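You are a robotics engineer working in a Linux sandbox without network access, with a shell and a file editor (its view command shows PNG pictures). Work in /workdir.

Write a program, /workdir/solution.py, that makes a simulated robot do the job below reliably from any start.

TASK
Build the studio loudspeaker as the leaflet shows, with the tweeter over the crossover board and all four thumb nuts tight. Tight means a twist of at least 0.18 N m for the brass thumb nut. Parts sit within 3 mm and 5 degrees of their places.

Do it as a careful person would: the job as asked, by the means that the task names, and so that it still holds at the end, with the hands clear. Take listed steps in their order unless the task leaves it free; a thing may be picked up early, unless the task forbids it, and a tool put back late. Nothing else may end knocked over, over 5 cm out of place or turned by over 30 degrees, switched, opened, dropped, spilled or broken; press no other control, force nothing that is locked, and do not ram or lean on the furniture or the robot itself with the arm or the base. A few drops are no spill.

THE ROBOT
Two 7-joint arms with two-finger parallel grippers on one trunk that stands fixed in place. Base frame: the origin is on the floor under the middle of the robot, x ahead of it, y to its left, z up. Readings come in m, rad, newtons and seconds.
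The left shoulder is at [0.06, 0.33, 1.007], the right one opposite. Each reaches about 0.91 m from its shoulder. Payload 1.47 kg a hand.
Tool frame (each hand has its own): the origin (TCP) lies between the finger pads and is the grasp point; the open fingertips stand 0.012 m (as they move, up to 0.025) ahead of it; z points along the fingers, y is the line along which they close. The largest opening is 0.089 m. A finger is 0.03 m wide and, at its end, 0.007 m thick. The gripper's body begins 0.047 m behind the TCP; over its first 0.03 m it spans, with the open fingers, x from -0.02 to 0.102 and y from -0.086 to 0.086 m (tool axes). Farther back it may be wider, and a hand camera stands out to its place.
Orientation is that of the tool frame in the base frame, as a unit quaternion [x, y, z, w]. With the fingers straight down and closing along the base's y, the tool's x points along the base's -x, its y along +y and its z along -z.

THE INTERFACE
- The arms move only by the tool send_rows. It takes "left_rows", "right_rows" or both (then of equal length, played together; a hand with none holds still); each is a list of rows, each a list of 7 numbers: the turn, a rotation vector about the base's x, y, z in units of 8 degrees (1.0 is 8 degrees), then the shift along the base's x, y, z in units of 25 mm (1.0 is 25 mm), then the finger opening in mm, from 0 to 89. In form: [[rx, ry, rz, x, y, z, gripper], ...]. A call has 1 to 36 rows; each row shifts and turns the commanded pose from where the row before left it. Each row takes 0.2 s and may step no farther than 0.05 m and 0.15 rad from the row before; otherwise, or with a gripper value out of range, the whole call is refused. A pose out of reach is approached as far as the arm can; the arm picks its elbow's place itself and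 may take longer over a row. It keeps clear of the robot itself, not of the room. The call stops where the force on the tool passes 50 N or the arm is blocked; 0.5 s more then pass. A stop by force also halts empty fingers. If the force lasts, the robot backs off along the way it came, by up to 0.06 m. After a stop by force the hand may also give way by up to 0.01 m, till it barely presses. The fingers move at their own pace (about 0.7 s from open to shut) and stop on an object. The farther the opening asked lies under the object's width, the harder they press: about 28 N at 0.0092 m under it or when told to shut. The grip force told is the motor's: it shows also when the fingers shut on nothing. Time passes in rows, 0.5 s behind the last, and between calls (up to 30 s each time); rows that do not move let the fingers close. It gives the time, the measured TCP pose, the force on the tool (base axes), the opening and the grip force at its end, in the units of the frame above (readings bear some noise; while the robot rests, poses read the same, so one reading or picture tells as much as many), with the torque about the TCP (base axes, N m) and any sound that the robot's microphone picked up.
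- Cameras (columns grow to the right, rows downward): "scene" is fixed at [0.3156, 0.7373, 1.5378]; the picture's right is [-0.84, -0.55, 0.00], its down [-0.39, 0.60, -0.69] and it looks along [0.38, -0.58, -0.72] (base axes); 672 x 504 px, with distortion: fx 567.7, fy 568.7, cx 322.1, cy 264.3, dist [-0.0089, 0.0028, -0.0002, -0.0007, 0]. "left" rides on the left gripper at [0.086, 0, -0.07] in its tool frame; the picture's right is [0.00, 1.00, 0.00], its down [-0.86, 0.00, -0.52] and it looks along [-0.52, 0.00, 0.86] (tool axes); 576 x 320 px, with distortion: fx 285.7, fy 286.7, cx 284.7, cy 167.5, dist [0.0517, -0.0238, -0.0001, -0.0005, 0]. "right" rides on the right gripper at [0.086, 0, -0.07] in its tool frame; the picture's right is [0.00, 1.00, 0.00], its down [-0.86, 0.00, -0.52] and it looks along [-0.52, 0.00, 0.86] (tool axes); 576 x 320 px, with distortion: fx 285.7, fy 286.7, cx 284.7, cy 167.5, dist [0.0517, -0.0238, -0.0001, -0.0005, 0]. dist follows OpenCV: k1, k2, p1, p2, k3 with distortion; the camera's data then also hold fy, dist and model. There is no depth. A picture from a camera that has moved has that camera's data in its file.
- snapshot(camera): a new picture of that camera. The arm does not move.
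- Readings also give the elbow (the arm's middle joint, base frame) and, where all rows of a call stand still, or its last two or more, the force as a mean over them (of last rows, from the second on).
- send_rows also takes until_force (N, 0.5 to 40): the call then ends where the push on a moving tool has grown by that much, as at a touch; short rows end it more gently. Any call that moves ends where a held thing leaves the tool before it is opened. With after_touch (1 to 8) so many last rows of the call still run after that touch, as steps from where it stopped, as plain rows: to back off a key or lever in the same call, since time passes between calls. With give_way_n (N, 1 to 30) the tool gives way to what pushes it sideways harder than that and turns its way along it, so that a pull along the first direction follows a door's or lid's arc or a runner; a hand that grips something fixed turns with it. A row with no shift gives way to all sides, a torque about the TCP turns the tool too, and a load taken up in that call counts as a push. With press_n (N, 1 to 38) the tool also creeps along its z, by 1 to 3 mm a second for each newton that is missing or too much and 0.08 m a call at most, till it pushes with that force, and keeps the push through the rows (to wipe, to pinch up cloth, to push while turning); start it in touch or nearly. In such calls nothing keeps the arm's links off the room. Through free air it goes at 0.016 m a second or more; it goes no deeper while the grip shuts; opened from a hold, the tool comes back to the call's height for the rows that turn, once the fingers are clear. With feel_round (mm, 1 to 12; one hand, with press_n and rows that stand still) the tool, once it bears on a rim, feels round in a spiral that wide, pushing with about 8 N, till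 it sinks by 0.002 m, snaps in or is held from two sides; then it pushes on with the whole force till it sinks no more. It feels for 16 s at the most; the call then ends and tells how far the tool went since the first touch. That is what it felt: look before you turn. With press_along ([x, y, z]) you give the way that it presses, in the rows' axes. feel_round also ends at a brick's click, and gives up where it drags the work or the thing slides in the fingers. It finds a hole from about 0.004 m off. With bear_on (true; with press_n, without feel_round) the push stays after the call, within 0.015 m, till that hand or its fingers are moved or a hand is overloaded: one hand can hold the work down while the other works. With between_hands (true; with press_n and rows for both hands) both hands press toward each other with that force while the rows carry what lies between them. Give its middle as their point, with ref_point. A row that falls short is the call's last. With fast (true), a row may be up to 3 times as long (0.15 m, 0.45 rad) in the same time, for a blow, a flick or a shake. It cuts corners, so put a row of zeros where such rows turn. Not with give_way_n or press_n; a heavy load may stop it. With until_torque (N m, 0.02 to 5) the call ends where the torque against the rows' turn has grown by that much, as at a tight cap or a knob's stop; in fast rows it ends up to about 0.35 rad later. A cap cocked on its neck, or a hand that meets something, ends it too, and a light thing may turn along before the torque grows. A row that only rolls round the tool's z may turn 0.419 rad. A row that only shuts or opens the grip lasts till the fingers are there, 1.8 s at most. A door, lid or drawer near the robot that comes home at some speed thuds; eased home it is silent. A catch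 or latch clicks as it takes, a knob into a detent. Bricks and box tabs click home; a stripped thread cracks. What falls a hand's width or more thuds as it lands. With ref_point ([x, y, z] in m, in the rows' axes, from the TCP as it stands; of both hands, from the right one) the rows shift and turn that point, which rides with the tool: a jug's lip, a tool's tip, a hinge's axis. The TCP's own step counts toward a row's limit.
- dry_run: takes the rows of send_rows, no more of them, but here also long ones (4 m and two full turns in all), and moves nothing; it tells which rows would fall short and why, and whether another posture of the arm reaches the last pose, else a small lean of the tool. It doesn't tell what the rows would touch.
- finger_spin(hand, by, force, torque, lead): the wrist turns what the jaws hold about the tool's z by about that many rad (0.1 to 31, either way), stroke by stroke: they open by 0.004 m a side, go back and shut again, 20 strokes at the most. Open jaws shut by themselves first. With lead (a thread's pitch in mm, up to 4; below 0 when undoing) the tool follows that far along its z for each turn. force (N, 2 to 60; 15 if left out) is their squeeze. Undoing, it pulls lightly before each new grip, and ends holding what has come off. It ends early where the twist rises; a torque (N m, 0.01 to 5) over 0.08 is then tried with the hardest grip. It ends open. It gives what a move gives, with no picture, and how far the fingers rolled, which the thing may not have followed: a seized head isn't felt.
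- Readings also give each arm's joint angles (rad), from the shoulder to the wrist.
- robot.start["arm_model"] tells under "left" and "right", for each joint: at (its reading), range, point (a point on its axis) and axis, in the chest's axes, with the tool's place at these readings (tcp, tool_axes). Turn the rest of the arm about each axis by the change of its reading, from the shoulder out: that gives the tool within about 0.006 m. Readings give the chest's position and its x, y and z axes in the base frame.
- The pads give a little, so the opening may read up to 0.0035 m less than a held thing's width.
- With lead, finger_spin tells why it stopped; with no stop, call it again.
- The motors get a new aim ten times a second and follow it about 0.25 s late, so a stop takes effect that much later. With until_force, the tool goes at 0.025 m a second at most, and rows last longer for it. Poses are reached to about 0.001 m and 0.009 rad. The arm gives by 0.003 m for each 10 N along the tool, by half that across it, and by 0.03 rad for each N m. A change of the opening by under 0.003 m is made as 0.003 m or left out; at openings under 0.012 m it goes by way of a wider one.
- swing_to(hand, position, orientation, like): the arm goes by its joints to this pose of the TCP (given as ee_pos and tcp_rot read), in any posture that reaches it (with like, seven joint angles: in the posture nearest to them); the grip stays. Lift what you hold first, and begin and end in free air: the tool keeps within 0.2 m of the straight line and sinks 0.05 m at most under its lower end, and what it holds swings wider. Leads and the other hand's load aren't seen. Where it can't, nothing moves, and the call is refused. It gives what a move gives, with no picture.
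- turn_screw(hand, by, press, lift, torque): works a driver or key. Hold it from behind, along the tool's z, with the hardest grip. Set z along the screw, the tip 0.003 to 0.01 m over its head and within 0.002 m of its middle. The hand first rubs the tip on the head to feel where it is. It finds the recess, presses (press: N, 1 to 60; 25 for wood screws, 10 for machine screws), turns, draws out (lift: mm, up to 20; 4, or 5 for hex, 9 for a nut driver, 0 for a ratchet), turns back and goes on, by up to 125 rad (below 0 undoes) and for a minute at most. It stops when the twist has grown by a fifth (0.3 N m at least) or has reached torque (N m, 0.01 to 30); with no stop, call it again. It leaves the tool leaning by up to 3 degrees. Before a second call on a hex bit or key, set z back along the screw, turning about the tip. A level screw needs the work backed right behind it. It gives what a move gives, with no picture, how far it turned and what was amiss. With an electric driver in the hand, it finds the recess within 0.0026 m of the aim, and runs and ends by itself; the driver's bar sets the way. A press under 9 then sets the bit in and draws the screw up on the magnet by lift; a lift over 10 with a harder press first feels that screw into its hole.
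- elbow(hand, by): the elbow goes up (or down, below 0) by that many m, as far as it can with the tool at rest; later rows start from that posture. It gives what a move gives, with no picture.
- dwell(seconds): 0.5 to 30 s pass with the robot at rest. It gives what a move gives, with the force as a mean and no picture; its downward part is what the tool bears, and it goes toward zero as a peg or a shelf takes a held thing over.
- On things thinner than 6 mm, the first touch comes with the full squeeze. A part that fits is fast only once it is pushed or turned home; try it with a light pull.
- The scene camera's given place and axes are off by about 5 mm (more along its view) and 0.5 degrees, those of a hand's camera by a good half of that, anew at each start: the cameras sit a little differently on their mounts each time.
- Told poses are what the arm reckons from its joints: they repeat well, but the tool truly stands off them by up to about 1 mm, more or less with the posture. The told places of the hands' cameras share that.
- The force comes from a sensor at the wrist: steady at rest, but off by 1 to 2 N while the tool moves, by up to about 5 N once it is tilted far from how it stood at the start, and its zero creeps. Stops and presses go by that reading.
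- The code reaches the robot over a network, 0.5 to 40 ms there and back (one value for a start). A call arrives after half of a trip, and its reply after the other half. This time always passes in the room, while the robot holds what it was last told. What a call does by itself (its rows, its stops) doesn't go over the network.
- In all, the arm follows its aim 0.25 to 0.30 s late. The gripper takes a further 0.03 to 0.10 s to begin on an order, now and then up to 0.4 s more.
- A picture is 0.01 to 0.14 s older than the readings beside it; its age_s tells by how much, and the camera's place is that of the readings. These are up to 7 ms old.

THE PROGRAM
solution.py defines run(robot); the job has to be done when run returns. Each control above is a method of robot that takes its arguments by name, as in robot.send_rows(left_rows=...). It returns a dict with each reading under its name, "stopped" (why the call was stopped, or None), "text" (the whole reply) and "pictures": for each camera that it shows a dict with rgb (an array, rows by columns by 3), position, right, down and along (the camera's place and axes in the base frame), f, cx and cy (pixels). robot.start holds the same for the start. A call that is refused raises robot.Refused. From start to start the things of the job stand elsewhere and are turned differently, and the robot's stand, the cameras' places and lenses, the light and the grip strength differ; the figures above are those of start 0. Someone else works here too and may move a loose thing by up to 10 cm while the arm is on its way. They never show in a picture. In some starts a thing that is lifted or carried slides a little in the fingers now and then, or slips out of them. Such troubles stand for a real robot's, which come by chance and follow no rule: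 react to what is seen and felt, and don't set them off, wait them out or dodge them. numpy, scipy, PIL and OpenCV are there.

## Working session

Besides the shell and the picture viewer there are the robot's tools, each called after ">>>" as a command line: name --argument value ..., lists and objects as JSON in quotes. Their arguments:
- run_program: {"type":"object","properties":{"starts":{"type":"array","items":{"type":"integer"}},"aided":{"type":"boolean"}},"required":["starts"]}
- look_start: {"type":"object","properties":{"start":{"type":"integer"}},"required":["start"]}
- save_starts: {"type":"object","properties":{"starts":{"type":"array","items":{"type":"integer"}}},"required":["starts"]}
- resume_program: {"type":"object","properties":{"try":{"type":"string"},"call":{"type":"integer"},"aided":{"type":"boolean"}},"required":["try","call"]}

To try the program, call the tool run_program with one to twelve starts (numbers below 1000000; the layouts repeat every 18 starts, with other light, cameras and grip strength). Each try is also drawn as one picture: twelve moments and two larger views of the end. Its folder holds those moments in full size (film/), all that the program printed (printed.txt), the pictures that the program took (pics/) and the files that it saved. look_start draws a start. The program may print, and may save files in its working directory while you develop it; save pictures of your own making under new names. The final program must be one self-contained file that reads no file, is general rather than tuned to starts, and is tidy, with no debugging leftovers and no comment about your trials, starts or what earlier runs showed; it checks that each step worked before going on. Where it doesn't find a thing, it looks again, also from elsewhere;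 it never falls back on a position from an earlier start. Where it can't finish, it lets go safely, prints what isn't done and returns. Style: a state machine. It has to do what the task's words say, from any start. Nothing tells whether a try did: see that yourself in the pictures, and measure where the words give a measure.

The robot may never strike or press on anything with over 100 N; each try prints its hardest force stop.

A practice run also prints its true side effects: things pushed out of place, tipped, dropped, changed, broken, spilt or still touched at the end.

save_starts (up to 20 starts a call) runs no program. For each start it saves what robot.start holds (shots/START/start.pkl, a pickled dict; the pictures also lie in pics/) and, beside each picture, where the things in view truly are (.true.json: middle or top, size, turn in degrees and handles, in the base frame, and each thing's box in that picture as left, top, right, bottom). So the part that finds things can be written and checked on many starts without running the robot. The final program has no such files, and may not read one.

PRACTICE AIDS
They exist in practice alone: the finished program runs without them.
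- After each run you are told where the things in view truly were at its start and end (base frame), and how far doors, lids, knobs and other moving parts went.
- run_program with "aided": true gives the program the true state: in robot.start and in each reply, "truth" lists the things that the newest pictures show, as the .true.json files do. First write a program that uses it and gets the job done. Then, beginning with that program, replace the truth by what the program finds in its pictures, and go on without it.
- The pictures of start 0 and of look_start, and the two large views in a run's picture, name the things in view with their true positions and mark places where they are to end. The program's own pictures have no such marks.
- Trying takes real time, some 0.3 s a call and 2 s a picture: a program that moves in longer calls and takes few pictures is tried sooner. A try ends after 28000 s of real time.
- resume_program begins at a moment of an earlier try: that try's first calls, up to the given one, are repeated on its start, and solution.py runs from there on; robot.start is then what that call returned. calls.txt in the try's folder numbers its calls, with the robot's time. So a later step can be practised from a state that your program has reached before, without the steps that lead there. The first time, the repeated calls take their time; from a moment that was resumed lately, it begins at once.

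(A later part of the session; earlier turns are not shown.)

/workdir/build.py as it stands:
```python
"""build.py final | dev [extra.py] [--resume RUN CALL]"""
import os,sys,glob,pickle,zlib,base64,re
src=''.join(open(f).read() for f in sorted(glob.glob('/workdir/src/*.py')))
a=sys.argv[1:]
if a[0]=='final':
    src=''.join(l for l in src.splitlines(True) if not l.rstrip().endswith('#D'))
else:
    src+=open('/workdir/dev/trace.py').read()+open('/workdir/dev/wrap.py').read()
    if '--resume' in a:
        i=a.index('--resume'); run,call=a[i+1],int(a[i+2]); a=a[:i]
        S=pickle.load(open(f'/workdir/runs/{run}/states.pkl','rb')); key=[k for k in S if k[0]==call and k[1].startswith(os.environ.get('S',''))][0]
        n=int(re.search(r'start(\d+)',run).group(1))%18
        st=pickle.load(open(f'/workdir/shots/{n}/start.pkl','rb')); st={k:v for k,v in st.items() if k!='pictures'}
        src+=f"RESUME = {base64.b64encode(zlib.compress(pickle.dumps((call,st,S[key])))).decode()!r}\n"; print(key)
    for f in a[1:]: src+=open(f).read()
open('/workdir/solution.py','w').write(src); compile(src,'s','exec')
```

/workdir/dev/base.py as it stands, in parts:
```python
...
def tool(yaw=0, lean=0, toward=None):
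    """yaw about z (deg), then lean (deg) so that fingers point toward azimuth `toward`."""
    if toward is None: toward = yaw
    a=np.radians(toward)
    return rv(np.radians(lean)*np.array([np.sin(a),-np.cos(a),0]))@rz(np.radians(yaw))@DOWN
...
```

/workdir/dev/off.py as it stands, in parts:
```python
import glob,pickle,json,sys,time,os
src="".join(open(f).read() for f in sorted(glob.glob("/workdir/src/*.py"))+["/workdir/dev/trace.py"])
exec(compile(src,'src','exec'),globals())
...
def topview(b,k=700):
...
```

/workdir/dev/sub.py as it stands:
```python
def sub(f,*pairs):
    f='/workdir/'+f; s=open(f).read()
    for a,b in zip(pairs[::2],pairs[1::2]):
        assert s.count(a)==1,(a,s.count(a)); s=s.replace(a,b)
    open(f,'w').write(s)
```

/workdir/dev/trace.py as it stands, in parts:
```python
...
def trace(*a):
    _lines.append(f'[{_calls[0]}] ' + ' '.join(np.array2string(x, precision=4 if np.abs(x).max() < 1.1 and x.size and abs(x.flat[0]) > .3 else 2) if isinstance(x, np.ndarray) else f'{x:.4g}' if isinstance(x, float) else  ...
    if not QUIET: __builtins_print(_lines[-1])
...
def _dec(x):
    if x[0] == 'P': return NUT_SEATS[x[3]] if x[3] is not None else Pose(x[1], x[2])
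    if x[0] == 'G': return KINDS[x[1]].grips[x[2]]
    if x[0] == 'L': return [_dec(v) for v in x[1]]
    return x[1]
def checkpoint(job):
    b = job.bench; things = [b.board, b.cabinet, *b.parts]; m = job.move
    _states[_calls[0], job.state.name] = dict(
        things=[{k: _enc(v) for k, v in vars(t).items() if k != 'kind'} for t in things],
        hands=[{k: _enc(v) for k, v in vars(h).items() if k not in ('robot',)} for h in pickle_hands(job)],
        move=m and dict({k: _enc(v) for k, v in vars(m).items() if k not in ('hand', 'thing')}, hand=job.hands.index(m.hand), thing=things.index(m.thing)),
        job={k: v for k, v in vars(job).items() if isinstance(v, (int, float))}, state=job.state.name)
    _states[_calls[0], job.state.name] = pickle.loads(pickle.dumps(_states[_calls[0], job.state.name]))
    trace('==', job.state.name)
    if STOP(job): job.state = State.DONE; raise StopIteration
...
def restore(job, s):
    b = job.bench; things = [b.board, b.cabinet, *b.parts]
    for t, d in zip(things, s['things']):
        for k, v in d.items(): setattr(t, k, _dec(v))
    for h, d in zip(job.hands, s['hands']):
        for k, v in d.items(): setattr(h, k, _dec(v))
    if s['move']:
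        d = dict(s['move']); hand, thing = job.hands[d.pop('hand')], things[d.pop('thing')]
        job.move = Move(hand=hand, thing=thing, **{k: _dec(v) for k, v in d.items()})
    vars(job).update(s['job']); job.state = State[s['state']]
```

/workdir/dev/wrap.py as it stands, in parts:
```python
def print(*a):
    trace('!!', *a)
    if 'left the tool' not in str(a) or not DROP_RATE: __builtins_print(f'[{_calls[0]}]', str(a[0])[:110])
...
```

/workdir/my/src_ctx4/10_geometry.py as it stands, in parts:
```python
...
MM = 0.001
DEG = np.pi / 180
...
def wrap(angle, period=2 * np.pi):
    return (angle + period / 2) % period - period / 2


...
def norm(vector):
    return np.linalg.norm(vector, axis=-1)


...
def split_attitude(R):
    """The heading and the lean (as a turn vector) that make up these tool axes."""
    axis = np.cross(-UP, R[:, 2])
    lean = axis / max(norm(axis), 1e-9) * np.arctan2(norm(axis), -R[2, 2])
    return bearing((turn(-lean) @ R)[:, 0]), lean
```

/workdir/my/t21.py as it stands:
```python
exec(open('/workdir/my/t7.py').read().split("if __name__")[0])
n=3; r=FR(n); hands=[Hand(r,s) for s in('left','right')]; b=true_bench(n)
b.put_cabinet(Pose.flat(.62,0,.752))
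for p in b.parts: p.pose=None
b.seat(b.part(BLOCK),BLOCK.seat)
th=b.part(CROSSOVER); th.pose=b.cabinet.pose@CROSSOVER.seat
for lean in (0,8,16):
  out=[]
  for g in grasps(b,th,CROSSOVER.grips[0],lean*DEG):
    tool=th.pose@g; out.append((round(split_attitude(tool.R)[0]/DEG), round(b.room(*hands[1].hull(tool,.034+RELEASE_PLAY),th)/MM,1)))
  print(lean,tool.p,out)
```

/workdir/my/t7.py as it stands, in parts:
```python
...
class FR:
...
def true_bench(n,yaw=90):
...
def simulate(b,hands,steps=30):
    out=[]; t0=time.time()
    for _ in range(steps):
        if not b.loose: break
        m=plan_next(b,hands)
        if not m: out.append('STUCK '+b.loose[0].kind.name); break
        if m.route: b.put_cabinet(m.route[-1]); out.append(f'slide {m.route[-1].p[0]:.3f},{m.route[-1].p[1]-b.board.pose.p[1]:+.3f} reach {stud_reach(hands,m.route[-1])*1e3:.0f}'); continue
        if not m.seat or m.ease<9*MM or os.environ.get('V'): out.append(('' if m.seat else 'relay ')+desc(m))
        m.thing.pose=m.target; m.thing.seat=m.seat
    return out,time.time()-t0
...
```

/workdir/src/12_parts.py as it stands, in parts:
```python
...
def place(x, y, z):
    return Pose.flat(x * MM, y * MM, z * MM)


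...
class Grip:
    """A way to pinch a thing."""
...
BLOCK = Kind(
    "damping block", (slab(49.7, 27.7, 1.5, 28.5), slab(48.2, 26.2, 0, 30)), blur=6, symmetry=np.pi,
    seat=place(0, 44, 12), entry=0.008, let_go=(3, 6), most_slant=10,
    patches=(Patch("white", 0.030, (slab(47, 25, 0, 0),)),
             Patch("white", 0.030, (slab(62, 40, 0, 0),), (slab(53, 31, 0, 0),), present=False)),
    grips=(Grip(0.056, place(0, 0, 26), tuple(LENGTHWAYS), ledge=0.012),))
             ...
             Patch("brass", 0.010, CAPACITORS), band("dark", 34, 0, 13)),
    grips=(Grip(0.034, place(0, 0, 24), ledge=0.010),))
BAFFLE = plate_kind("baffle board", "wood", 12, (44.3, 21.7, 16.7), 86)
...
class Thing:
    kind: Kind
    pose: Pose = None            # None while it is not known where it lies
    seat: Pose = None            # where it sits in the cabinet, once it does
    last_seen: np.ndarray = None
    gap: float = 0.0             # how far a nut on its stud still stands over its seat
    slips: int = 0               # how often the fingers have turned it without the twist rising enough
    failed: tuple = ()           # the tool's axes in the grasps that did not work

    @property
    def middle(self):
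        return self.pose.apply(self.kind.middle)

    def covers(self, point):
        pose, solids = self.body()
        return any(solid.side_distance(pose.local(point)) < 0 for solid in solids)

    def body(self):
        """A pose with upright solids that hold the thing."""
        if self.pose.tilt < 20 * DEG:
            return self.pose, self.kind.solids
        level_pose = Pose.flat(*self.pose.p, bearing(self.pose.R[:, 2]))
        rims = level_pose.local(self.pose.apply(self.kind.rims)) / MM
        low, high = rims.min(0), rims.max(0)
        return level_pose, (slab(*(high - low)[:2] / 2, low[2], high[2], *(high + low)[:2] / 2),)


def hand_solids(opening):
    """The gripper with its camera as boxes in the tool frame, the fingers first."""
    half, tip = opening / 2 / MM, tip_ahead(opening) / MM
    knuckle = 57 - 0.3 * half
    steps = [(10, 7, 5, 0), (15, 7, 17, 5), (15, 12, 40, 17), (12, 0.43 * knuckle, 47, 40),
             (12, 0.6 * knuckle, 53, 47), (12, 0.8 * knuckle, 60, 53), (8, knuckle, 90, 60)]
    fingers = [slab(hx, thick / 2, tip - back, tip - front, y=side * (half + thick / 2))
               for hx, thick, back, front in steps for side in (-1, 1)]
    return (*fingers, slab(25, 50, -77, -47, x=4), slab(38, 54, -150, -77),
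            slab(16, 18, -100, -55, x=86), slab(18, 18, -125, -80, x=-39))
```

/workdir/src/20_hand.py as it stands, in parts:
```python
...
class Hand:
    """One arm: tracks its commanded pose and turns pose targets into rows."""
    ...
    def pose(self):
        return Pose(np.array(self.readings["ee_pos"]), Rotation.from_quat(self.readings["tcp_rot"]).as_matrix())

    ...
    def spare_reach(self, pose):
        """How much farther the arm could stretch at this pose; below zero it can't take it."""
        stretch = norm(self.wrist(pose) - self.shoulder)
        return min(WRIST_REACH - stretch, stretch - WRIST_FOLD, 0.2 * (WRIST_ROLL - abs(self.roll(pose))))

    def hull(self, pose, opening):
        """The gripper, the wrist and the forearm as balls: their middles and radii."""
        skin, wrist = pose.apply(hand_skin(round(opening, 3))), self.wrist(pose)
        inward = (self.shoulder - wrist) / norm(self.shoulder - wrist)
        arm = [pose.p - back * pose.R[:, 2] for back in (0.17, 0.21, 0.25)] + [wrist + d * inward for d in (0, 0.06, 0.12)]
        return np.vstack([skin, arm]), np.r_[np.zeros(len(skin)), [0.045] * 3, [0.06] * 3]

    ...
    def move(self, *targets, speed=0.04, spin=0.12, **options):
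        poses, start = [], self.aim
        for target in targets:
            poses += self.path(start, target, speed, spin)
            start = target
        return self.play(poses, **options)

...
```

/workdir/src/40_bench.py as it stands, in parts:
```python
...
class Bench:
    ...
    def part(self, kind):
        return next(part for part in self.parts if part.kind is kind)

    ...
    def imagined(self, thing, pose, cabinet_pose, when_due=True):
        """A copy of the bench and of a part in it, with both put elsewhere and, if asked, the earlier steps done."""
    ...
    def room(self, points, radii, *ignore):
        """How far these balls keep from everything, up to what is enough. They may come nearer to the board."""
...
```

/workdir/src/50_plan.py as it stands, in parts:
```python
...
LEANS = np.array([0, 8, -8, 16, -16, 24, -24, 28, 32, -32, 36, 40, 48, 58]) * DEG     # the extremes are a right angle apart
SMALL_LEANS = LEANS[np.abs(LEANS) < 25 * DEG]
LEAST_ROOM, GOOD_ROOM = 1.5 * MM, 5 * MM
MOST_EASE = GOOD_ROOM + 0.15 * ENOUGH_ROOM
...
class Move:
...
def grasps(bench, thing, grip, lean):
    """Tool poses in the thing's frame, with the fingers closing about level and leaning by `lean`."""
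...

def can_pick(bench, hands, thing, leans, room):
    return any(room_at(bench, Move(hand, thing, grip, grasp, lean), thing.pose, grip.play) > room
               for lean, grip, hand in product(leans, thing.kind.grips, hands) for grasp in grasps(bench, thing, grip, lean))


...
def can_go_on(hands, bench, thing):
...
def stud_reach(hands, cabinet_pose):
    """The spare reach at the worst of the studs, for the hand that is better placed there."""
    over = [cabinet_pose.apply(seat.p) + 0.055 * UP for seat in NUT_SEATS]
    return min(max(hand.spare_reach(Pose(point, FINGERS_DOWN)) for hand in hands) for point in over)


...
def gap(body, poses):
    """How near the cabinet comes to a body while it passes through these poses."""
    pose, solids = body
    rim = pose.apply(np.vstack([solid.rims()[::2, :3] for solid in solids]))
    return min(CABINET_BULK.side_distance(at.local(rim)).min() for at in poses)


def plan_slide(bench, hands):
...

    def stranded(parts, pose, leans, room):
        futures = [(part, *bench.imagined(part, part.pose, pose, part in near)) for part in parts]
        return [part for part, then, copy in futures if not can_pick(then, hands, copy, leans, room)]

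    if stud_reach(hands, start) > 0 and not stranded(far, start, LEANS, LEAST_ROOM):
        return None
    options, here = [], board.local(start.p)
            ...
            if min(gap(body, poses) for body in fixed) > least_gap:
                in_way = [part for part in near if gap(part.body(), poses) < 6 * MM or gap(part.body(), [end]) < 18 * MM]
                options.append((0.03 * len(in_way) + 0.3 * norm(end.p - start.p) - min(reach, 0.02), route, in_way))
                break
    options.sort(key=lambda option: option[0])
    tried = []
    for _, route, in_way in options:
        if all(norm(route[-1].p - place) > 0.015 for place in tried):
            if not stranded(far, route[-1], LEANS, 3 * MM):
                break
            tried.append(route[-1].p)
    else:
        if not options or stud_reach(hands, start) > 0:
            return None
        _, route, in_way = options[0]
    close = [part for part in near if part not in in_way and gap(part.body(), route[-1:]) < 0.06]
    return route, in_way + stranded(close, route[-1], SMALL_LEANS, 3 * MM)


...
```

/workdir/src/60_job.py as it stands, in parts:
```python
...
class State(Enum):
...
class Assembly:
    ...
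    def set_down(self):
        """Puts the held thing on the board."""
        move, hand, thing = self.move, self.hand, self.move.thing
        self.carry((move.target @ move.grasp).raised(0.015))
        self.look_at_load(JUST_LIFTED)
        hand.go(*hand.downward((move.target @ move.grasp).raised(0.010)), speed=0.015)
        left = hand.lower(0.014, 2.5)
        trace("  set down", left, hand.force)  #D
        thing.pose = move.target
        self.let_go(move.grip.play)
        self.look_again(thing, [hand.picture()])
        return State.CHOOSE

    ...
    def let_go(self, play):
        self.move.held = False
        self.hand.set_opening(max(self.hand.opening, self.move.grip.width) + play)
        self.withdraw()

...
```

```bash
cd /workdir && cat > /tmp/e1.py <<'EOF'
exec(open('/workdir/dev/sub.py').read())
sub('src/12_parts.py','Grip(0.034, place(0, 0, 24), ledge=0.010)','Grip(0.034, place(0, 0, 28), ledge=0.012)')
sub('dev/trace.py',
 "if x[0] == 'L': return [_dec(v) for v in x[1]]","if x[0] == 'L': return tuple(_dec(v) for v in x[1])",
 "job={k: v for k, v in vars(job).items() if isinstance(v, (int, float))}, state=job.state.name)",
 "job={k: v for k, v in vars(job).items() if isinstance(v, (int, float))}, state=job.state.name, hand=job.hands.index(job.hand))",
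 "        for k, v in d.items(): setattr(h, k, _dec(v))","        for k, v in d.items():\n            if k not in ('parked', 'drawn_in'): setattr(h, k, _dec(v))",
 "    vars(job).update(s['job']); job.state = State[s['state']]",
 """    vars(job).update(s['job']); job.state = State[s['state']]
    job.hand = job.hands[s['hand']] if 'hand' in s else job.move.hand if job.move else job.hands[0]
def note_drop(thing, point, pictures):
    if not pictures or not hasattr(pictures[-1], 'entry'): return
    pictures[-1].entry['drop'] = (thing.kind.name, point, [p.entry['tag'] for p in pictures])
    seen = {(t['name'], tuple(t['centre'])): t for p in pictures for t in p.entry['truth'] or [] if thing.kind.name in t['name']}
    trace('  drop', thing.kind.name, point, [p.entry['tag'] for p in pictures], [(t['centre'], t['tilt']) for t in sorted(seen.values(), key=lambda t: norm((t['centre'] - point)[:2]))][:1])""")
s=open('/workdir/dev/wrap.py').read()
s='''_picture = Hand.picture; _truth = []
def _logged(self):
    p = _picture(self)
    p.entry = dict(data=p.data, side=self.side, p=p.tool.p, R=p.tool.R, opening=self.opening, tag=_calls[0], mount=self.mount_error.copy(), dots=[], fits=[], board_z=None)
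    p.entry['truth'] = _truth[0] if _truth else None
    _pics.append(p.entry)
    return p
Hand.picture = _logged
'''+s
open('/workdir/dev/wrap.py','w').write(s)
EOF
python3 /tmp/e1.py && python3 my/t21.py | cut -c1-700 | sed 's/np.float64//g' && (timeout 400 python3 my/t7.py 0 1 2 3 4 5 6 7 8 > my/o1.txt & timeout 400 python3 my/t7.py 9 10 11 12 13 14 15 16 17 > my/o2.txt; wait); cut -c1-420 my/o1.txt my/o2.txt
```

```text
0 [ 0.62   -0.052   0.8114] [(0, (-3.4)), (15, (-3.4)), (30, (-3.4)), (45, (-2.2)), (60, (-0.7)), (75, (2.6)), (90, (2.6)), (105, (2.6)), (120, (-0.7)), (135, (-2.2)), (150, (-3.4)), (165, (-3.4)), (-180, (-3.4)), (-165, (-3.4)), (-150, (-3.4)), (-135, (-2.2)), (-120, (-0.7)), (-105, (2.6)), (-90, (2.6)), (-75, (2.6)), (-60, (-0.7)), (-45, (-2.2)), (-30, (-3.4)), (-15, (-3.4))]
8 [ 0.6174 -0.0513  0.8112] [(0, (-5.0)), (15, (-4.6)), (30, (-4.9)), (45, (-2.7)), (60, (-2.1)), (75, (0.5)), (90, (0.5)), (105, (0.5)), (120, (-2.1)), (135, (-2.7)), (150, (-4.9)), (165, (-4.6)), (-180, (-5.0)), (-165, (-2.9)), (-150, (-1.2)), (-135, (-2.3)), (-120, (0.5)), (-105, (0.5)), (-90, (0.5)), (-75, (0.5)), (-60, (0.5)), (-45, (-2.3)), (-30, (-1.2)), (-15, (-2.9))]
16 [ 0.6148 -0.0506  0.8107] [(0, (-5.0)), (15, (-5.0)), (30, (-5.1)), (45, (-5.5)), (60, (-2.6)), (75, (-2.6)), (90, (-2.6)), (105, (-2.6)), (120, (-2.6)), (135, (-5.5)), (150, (-5.1)), (165, (-5.0)), (-180, (-5.0)), (-165, (-2.6)), (-150, (-1.6)), (-135, (-2.6)), (-120, (-2.6)), (-105, (-2.6)), (-90, (-2.6)), (-75, (-2.6)), (-60, (-2.6)), (-45, (-2.6)), (-30, (-1.6)), (-15, (-2.6))]
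0 7s slide 0.616,-0.048 reach 10 | cross:l h64/0>h-105/0 e8
1 18s relay bass :r h49/0>h15/0 e12 to(0.60,-0.21,t0) | relay thumb:l h-11/0>h-15/0 e14 to(0.50,0.26,t0) | relay thumb:r h41/0>h15/0 e14 to(0.50,-0.18,t0) | relay thumb:r h58/0>h30/0 e13 to(0.62,-0.09,t0) | slide 0.600,-0.040 reach 20 | cross:l h-75/0>h-75/0 e9 | thumb:r h-90/0>h30/0 e9
2 75s relay cross:l h-42/0>h-15/0 e13 to(0.53,0.17,t0) | relay thumb:r h42/0>h-0/0 e14 to(0.52,-0.36,t0) | slide 0.616,-0.016 reach 21 | cross:r h0/0>h75/0 e8 | relay thumb:r h-0/8>h15/8 e9 to(0.60,-0.25,t0)
3 15s relay thumb:r h67/0>h15/0 e13 to(0.53,-0.20,t0) | relay thumb:r h3/8>h-0/8 e11 to(0.59,-0.26,t0) | slide 0.632,-0.016 reach 23 | relay thumb:l h65/-16>h-15/16 e8 to(0.59,0.22,t0)
4 12s relay bass :r h53/0>h15/0 e14 to(0.59,-0.23,t0) | slide 0.632,-0.016 reach 22 | cross:l h-75/0>h-75/0 e9 | relay thumb:r h-83/-8>h15/8 e10 to(0.60,-0.20,t0)
5 20s relay thumb:r h10/8>h15/8 e9 to(0.52,-0.19,t0) | relay thumb:r h-37/0>h15/0 e13 to(0.59,-0.19,t0) | slide 0.648,-0.016 reach 8 | relay cross:r h45/24>h-30/24 e8 to(0.54,-0.37,t0) | cross:r h-75/0>h90/0 e8 | relay thumb:l h-153/-16>h-15/16 e6 to(0.53,0.22,t0)
6 13s slide 0.632,-0.032 reach 19 | relay thumb:l h-30/40>h-30/40 e2 to(0.56,-0.22,t180) | cross:l h-25/0>h-75/0 e8 | relay thumb:r h60/58>h0/32 e2 to(0.57,-0.22,t90) | relay thumb:l h0/58>h-165/32 e-0 to(0.56,-0.22,t0) | relay thumb:l h-24/16>h-45/16 e8 to(0.52,-0.20,t0)
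7 11s relay thumb:r h134/0>h-0/0 e12 to(0.57,-0.30,t0) | slide 0.624,-0.040 reach 20 | cross:l h-75/0>h-75/0 e9 | bass :l h-10/24>h-30/24 e6 | thumb:l h-175/0>h-30/0 e5
8 11s relay bass :l h-72/0>h-0/0 e13 to(0.60,0.27,t0) | slide 0.640,-0.048 reach 9 | relay thumb:l h-0/36>h60/0 e7 to(0.66,0.18,t90) | thumb:r h177/0>h45/0 e6 | relay thumb:l h-30/58>h30/32 e2 to(0.60,0.27,t0)
9 13s relay thumb:l h-162/0>h-30/0 e11 to(0.50,0.11,t0) | slide 0.632,-0.016 reach 7 | relay cross:r h42/8>h15/8 e11 to(0.53,-0.24,t0) | thumb:r h161/0>h15/0 e7
10 15s relay thumb:r h-13/0>h-15/0 e13 to(0.53,-0.47,t0) | relay thumb:r h28/0>h45/0 e14 to(0.50,0.04,t0) | relay thumb:r h45/0>h-15/0 e14 to(0.60,-0.50,t0) | slide 0.608,-0.048 reach 20 | relay thumb:r h12/24>h-15/24 e6 to(0.62,0.06,t0) | baffl:l h14/24>h14/24 e7 | bass :l h-59/16>h-45/16 e8
11 16s relay bass :r h45/8>h-0/8 e12 to(0.52,-0.32,t0) | relay thumb:r h-9/0>h15/0 e13 to(0.62,-0.19,t0) | relay thumb:r h55/0>h30/0 e14 to(0.50,0.01,t0) | slide 0.632,-0.016 reach 22 | cross:l h60/0>h-90/0 e9 | thumb:r h165/0>h45/0 e8 | thumb:r h157/0>h30/0 e7
12 15s relay bass :r h155/0>h15/0 e11 to(0.60,-0.25,t0) | relay thumb:l h-163/0>h-45/0 e11 to(0.50,-0.01,t0) | relay thumb:r h69/0>h-15/0 e13 to(0.52,-0.40,t0) | slide 0.632,-0.016 reach 22 | cross:l h-73/0>h-75/0 e9 | thumb:l h-165/0>h-30/0 e8
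13 12s relay bass :r h32/0>h15/0 e14 to(0.52,-0.25,t0) | relay thumb:r h44/8>h15/8 e11 to(0.60,-0.21,t0) | slide 0.608,-0.048 reach 17 | cross:l h-86/0>h-75/0 e8 | relay thumb:l h97/-8>h-0/8 e8 to(0.52,0.32,t0)
14 14s relay thumb:r h20/0>h-0/0 e14 to(0.52,-0.34,t0) | slide 0.616,-0.024 reach 18 | relay cross:r h45/8>h-0/8 e12 to(0.57,-0.27,t0) | relay thumb:l h-172/-8>h-15/8 e7 to(0.52,0.17,t0) | relay thumb:l h84/-8>h-15/8 e9 to(0.60,0.17,t0)
15 14s relay bass :r h56/0>h-0/0 e13 to(0.53,-0.37,t0) | relay thumb:r h86/0>h30/0 e13 to(0.50,-0.01,t0) | slide 0.640,-0.016 reach 15 | cross:l h-87/0>h-75/0 e9 | relay thumb:l h-169/-8>h-15/8 e7 to(0.53,0.22,t0)
16 13s relay bass :r h36/8>h15/8 e12 to(0.53,-0.20,t0) | relay thumb:r h-18/0>h15/0 e13 to(0.60,-0.19,t0) | slide 0.632,-0.016 reach 22 | relay thumb:r h23/28>h30/28 e6 to(0.50,-0.04,t0) | cross:l h-100/0>h-75/0 e8 | thumb:l h-180/0>h-30/0 e8 | thumb:r h159/0>h30/0 e7
17 8s relay thumb:l h-20/8>h-45/8 e11 to(0.52,-0.17,t0) | slide 0.640,-0.048 reach 9 | relay thumb:l h-15/24>h-30/24 e7 to(0.50,-0.00,t0) | relay cross:l h-7/0>h-0/0 e14 to(0.53,0.30,t0) | STUCK damping block
```

```bash
cd /workdir && cat > /tmp/e1.py <<'EOF'
exec(open('/workdir/dev/sub.py').read())
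sub('src/12_parts.py','(12, 0.6 * knuckle, 53, 47), (12, 0.8 * knuckle, 60, 53), (8, knuckle, 90, 60)','(12, 0.6 * knuckle, 55, 47), (12, 0.8 * knuckle, 62, 55), (8, knuckle, 90, 62)')
EOF
python3 /tmp/e1.py; cat > my/t22.py <<'EOF'
exec(open('/workdir/my/t7.py').read().split("if __name__")[0])
n=17; r=FR(n); hands=[Hand(r,s) for s in('left','right')]; b=true_bench(n)
im0=topview(b)
print(simulate(b,hands))
cv2.imwrite('my/a.png',np.vstack([im0,topview(b)]))
th=b.part(BLOCK); print(th.pose.p,th.pose.yaw/DEG)
for lean in LEANS[:7]:
  for g in grasps(b,th,BLOCK.grips[0],lean):
    tool=th.pose@g; print(round(lean/DEG),round(split_attitude(tool.R)[0]/DEG), [(round(h.spare_reach(tool)/MM),round(b.room(*h.hull(tool,.056+.016),th)/MM,1)) for h in hands])
EOF
python3 my/t22.py | sed 's/np.float64//g'
```

```text
(['relay thumb:l h-20/8>h-45/8 e11 to(0.52,-0.17,t0)', 'slide 0.640,-0.048 reach 9', 'relay thumb:l h-15/24>h-30/24 e7 to(0.50,-0.00,t0)', 'relay cross:l h-7/0>h-0/0 e14 to(0.53,0.30,t0)', 'STUCK damping block'], 7.400334358215332)
[0.515 0.129 0.752] -87.0
0 -87 [(123, (-5.7)), (27, (-5.7))]
0 93 [(81, (-5.7)), (67, (-5.7))]
8 -87 [(107, (-5.2)), (27, (-5.2))]
8 93 [(80, (-6.0)), (91, (-6.0))]
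-8 -87 [(141, (-6.0)), (28, (-6.0))]
-8 93 [(82, (-5.2)), (41, (-5.2))]
16 -87 [(94, (-0.8)), (14, (-0.8))]
16 93 [(79, (-5.5)), (113, (-5.5))]
-16 -87 [(161, (-5.5)), (28, (-5.5))]
-16 93 [(82, (-0.8)), (14, (-0.8))]
24 -87 [(84, (4.7)), (-13, (4.7))]
24 93 [(78, (-5.7)), (132, (-5.7))]
-24 -87 [(157, (-5.7)), (29, (-5.7))]
-24 93 [(83, (4.7)), (-13, (4.7))]
```

View /workdir/my/a.png

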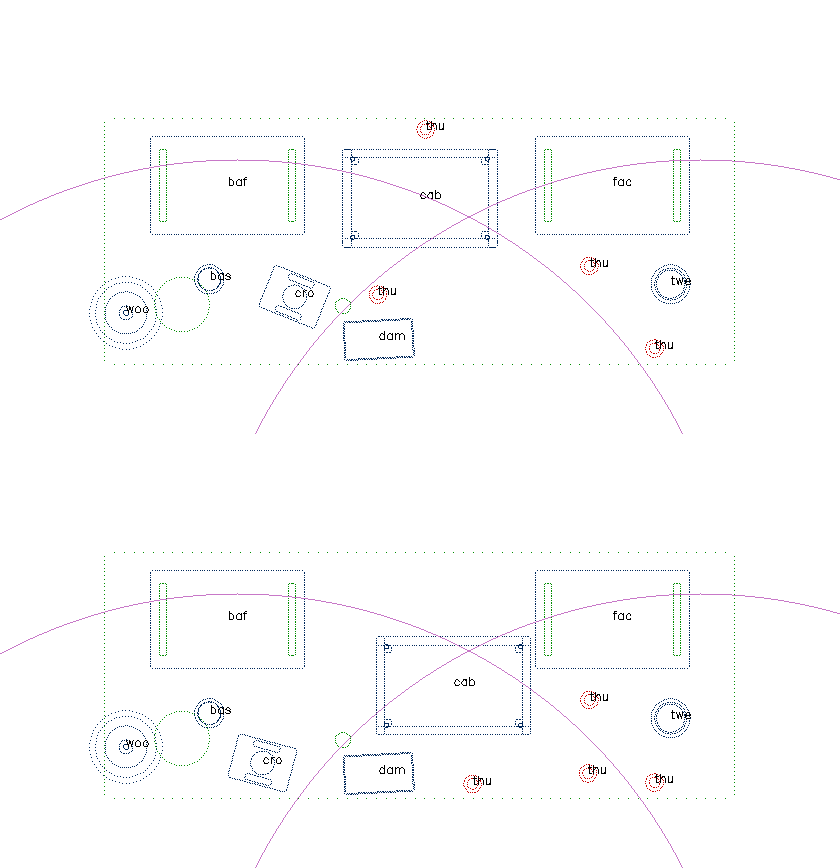

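```bash
cd /workdir && cat > /tmp/e1.py <<'EOF'
exec(open('/workdir/dev/sub.py').read())
sub('src/50_plan.py',
'''    close = [part for part in near if part not in in_way and gap(part.body(), route[-1:]) < 0.06]
    return route, in_way + stranded(close, route[-1], SMALL_LEANS, 3 * MM)
''','''    close = [part for part in near if part not in in_way and part.relays < 2 and gap(part.body(), route[-1:]) < 0.06]
    return route, in_way + [part for part in close if not can_go_on(hands, *bench.imagined(part, part.pose, route[-1]))]
''',
'''    def stranded(parts, pose, leans, room):
        futures = [(part, *bench.imagined(part, part.pose, pose, part in near)) for part in parts]
        return [part for part, then, copy in futures if not can_pick(then, hands, copy, leans, room)]

    if stud_reach(hands, start) > 0 and not stranded(far, start, LEANS, LEAST_ROOM):
''','''    def frees_far_parts(pose, room):
        return all(can_pick(hands, *bench.imagined(part, part.pose, pose, when_due=False), room) for part in far)

    if stud_reach(hands, start) > 0 and frees_far_parts(start, LEAST_ROOM):
''',
"if not stranded(far, route[-1], LEANS, 3 * MM):","if frees_far_parts(route[-1], 3 * MM):",
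"def can_pick(bench, hands, thing, leans, room):","def can_pick(hands, bench, thing, room):",
"for lean, grip, hand in product(leans, thing.kind.grips, hands) for grasp","for lean, grip, hand in product(LEANS, thing.kind.grips, hands) for grasp",
"SMALL_LEANS = LEANS[np.abs(LEANS) < 25 * DEG]\n","",
)
sub('src/12_parts.py',"    failed: tuple = ()  ","    relays: int = 0              # how often it has been put down on the board\n    failed: tuple = ()  ")
sub('src/60_job.py',"        thing.pose = move.target\n        self.let_go(move.grip.play)","        thing.pose = move.target\n        thing.relays += 1\n        self.let_go(move.grip.play)")
sub('my/t7.py',"m.thing.pose=m.target; m.thing.seat=m.seat","m.thing.pose=m.target; m.thing.seat=m.seat; m.thing.relays+=1")
EOF
python3 /tmp/e1.py;  (timeout 400 python3 my/t7.py 0 1 2 3 4 5 6 7 8 > my/o1.txt & timeout 400 python3 my/t7.py 9 10 11 12 13 14 15 16 17 > my/o2.txt; wait); cat my/o1.txt my/o2.txt | sed -E 's/ h[-0-9/>h]+ e-?[0-9]+//g; s/ to\([^)]*\)//g' | cut -c1-300
```

```text
0 10s slide 0.616,-0.048 reach 10
1 18s relay bass :r | relay thumb:l | relay thumb:r | relay thumb:r | slide 0.600,-0.040 reach 20 | thumb:r
2 78s relay cross:l | relay thumb:r | slide 0.616,-0.016 reach 21 | cross:l | relay thumb:r
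3 19s relay thumb:r | relay thumb:r | relay thumb:l | slide 0.632,-0.016 reach 23
4 13s relay bass :r | relay thumb:r | slide 0.632,-0.016 reach 22
5 16s relay thumb:r | relay thumb:r | relay thumb:r | slide 0.632,-0.016 reach 22 | thumb:r
6 13s relay thumb:r | slide 0.632,-0.032 reach 19 | relay thumb:l | cross:l | relay thumb:l | relay thumb:l
7 11s relay thumb:r | slide 0.624,-0.040 reach 20 | bass :l | thumb:l
8 11s relay bass :l | slide 0.640,-0.048 reach 9 | relay thumb:l | thumb:r | relay thumb:l
9 11s relay thumb:l | slide 0.632,-0.016 reach 7 | cross:r | thumb:r
10 15s relay thumb:r | relay thumb:r | relay thumb:r | slide 0.608,-0.048 reach 20 | relay thumb:r | baffl:l | bass :l
11 16s relay bass :r | relay thumb:r | relay thumb:r | slide 0.632,-0.016 reach 22 | thumb:r | thumb:r
12 16s relay bass :r | relay thumb:l | relay thumb:r | slide 0.632,-0.016 reach 22 | thumb:l
13 14s relay bass :r | relay thumb:r | relay thumb:l | slide 0.600,-0.040 reach 20
14 18s relay thumb:r | relay thumb:r | relay thumb:r | slide 0.616,-0.016 reach 21 | cross:l | thumb:r
15 19s relay bass :r | relay thumb:r | relay thumb:l | slide 0.632,-0.016 reach 22 | thumb:r | thumb:l
16 15s relay bass :r | relay thumb:r | slide 0.632,-0.016 reach 22 | relay thumb:r | thumb:l | thumb:r
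17 11s relay thumb:l | slide 0.624,-0.040 reach 20 | relay thumb:l
```

```bash
cd /workdir && python3 build.py dev && cp -r src my/src_ctx6a
```

```text
(no output)
```

>>> run_program --starts '[21,26,24]' --aided true

```text
start 21: the program ran to its end; ended at 2060 s after 773 calls; force stops 0; side effects: none; picture: runs/023_start21/film.png
truly, at the start (base frame, m): crossover board middle [0.504, 0.233, 0.769], turned 174.0 degrees; damping block middle [0.535, -0.027, 0.767], turned 79.0 degrees; baffle board middle [0.735, 0.295, 0.774], turned -90.0 degrees; woofer middle [0.564, 0.439, 0.784], turned 75.0 degrees; tweeter middle [0.578, -0.363, 0.769], turned 87.0 degrees; bass port tube middle [0.521, 0.142, 0.78], turned -154.0 degrees; loudspeaker face plate middle [0.735, -0.255, 0.772], turned -90.0 degrees; brass thumb nut middle [0.604, 0.261, 0.761], turned 152.0 degrees; brass thumb nut middle [0.564, 0.047, 0.761], turned 37.0 degrees; brass thumb nut middle [0.618, -0.11, 0.761], turned 3.0 degrees; brass thumb nut middle [0.589, 0.155, 0.761], turned -115.0 degrees; loudspeaker kit board middle [0.655, 0.02, 0.754], turned -90.0 degrees; loudspeaker cabinet middle [0.717, 0.02, 0.814], turned -90.0 degrees
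truly, at the end (base frame, m): baffle board middle [0.635, -0.003, 0.844], turned -90.0 degrees; woofer middle [0.636, 0.035, 0.842], turned 29.0 degrees; tweeter middle [0.659, -0.06, 0.847], turned 114.0 degrees; bass port tube middle [0.602, -0.059, 0.836], turned -168.0 degrees; loudspeaker face plate middle [0.635, -0.002, 0.857], turned -90.0 degrees; brass thumb nut middle [0.692, 0.094, 0.87], turned 32.0 degrees; brass thumb nut middle [0.58, 0.094, 0.87], turned -31.0 degrees; brass thumb nut middle [0.692, -0.098, 0.87], turned -29.0 degrees; brass thumb nut middle [0.58, -0.098, 0.87], turned -137.0 degrees; blue patch lead middle [0.805, 0.639, 0.743]; cassette pack middle [0.725, -0.75, 0.775], turned -87.0 degrees; effects pedal box middle [0.637, -0.77, 0.764], turned -94.0 degrees; address label middle [0.87, -0.71, 0.815], turned -90.0 degrees
[107] take: the left arm did not get where it was sent (stopped in row 4 (left hand): the held thing left the tool; 
[130] set_down: the left arm did not get where it was sent (stopped in row 1 (left hand): the held thing left the to
[449] fit: the right arm did not get where it was sent (stopped in row 8 (right hand): the held thing left the tool;
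calls 773 pics 167 cpu 68

start 26: the program ran to its end; ended at 2113 s after 819 calls; force stops 0; side effects: none; picture: runs/023_start26/film.png
truly, at the start (base frame, m): crossover board middle [0.509, 0.29, 0.769], turned 169.0 degrees; damping block middle [0.53, -0.246, 0.767], turned 157.0 degrees; baffle board middle [0.735, 0.345, 0.774], turned -90.0 degrees; woofer middle [0.565, 0.41, 0.784], turned -90.0 degrees; tweeter middle [0.522, -0.051, 0.769], turned 77.0 degrees; bass port tube middle [0.59, 0.043, 0.78], turned 78.0 degrees; loudspeaker face plate middle [0.735, -0.205, 0.772], turned -90.0 degrees; brass thumb nut middle [0.502, 0.143, 0.761], turned -25.0 degrees; brass thumb nut middle [0.615, -0.196, 0.761], turned 64.0 degrees; brass thumb nut middle [0.844, 0.045, 0.752], turned 86.0 degrees; brass thumb nut middle [0.526, 0.015, 0.761], turned 162.0 degrees; loudspeaker kit board middle [0.655, 0.07, 0.754], turned -90.0 degrees; loudspeaker cabinet middle [0.717, 0.07, 0.814], turned -90.0 degrees
truly, at the end (base frame, m): baffle board middle [0.644, 0.024, 0.844], turned -90.0 degrees; woofer middle [0.644, 0.062, 0.842], turned -135.0 degrees; tweeter middle [0.667, -0.032, 0.847], turned -58.0 degrees; bass port tube middle [0.611, -0.032, 0.836], turned 131.0 degrees; loudspeaker face plate middle [0.645, 0.023, 0.857], turned -90.0 degrees; brass thumb nut middle [0.701, 0.12, 0.87], turned -76.0 degrees; brass thumb nut middle [0.588, -0.072, 0.87], turned 72.0 degrees; brass thumb nut middle [0.589, 0.12, 0.87], turned 164.0 degrees; cassette pack middle [0.725, -0.7, 0.775], turned -87.0 degrees; effects pedal box middle [0.637, -0.72, 0.764], turned -94.0 degrees; blue patch lead middle [0.805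, 0.689, 0.743]
[353] take: the right arm did not get where it was sent (stopped in row 4 (right hand): the held thing left the tool
[374] take: the right arm did not get where it was sent (stopped in row 4 (right hand): the held thing left the tool
calls 819 pics 187 cpu 77

start 24: the program ran to its end; ended at 1977 s after 740 calls; force stops 0; side effects: none; picture: runs/023_start24/film.png
truly, at the start (base frame, m): crossover board middle [0.572, 0.241, 0.769], turned -40.0 degrees; damping block middle [0.603, -0.339, 0.767], turned -23.0 degrees; baffle board middle [0.735, 0.295, 0.774], turned -90.0 degrees; woofer middle [0.544, 0.448, 0.784], turned 119.0 degrees; tweeter middle [0.498, -0.348, 0.769], turned 123.0 degrees; bass port tube middle [0.52, 0.135, 0.78], turned -10.0 degrees; loudspeaker face plate middle [0.735, -0.255, 0.772], turned -90.0 degrees; brass thumb nut middle [0.867, 0.048, 0.749], turned -158.0 degrees; brass thumb nut middle [0.523, -0.125, 0.761], turned -99.0 degrees; brass thumb nut middle [0.489, -0.036, 0.761], turned -159.0 degrees; brass thumb nut middle [0.483, -0.249, 0.761], turned 132.0 degrees; loudspeaker kit board middle [0.655, 0.02, 0.754], turned -90.0 degrees; loudspeaker cabinet middle [0.717, 0.02, 0.814], turned -90.0 degrees
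truly, at the end (base frame, m): baffle board middle [0.638, -0.002, 0.844], turned -90.0 degrees; woofer middle [0.638, 0.035, 0.842], turned 74.0 degrees; tweeter middle [0.662, -0.058, 0.847], turned 159.0 degrees; bass port tube middle [0.606, -0.058, 0.836], turned -44.0 degrees; loudspeaker face plate middle [0.639, -0.002, 0.857], turned -90.0 degrees; brass thumb nut middle [0.583, -0.098, 0.87], turned 2.0 degrees; brass thumb nut middle [0.582, 0.094, 0.87], turned -141.0 degrees; brass thumb nut middle [0.694, 0.094, 0.87], turned 145.0 degrees; brass thumb nut middle [0.695, -0.098, 0.87], turned 77.0 degrees; blue patch lead middle [0.805, 0.639, 0.743]; cassette pack middle [0.725, -0.75, 0.775], turned -87.0 degrees; effects pedal box middle [0.637, -0.77, 0.764], turned -94.0 degrees; address label middle [0.87, -0.71, 0.815], turned -90.0 degrees
[264] fit: the right arm did not get where it was sent (stopped in row 5 (right hand): the held thing left the tool;
[404] fit: the left arm did not get where it was sent (stopped in row 6 (left hand): the held thing left the tool; t
calls 740 pics 173 cpu 60
```

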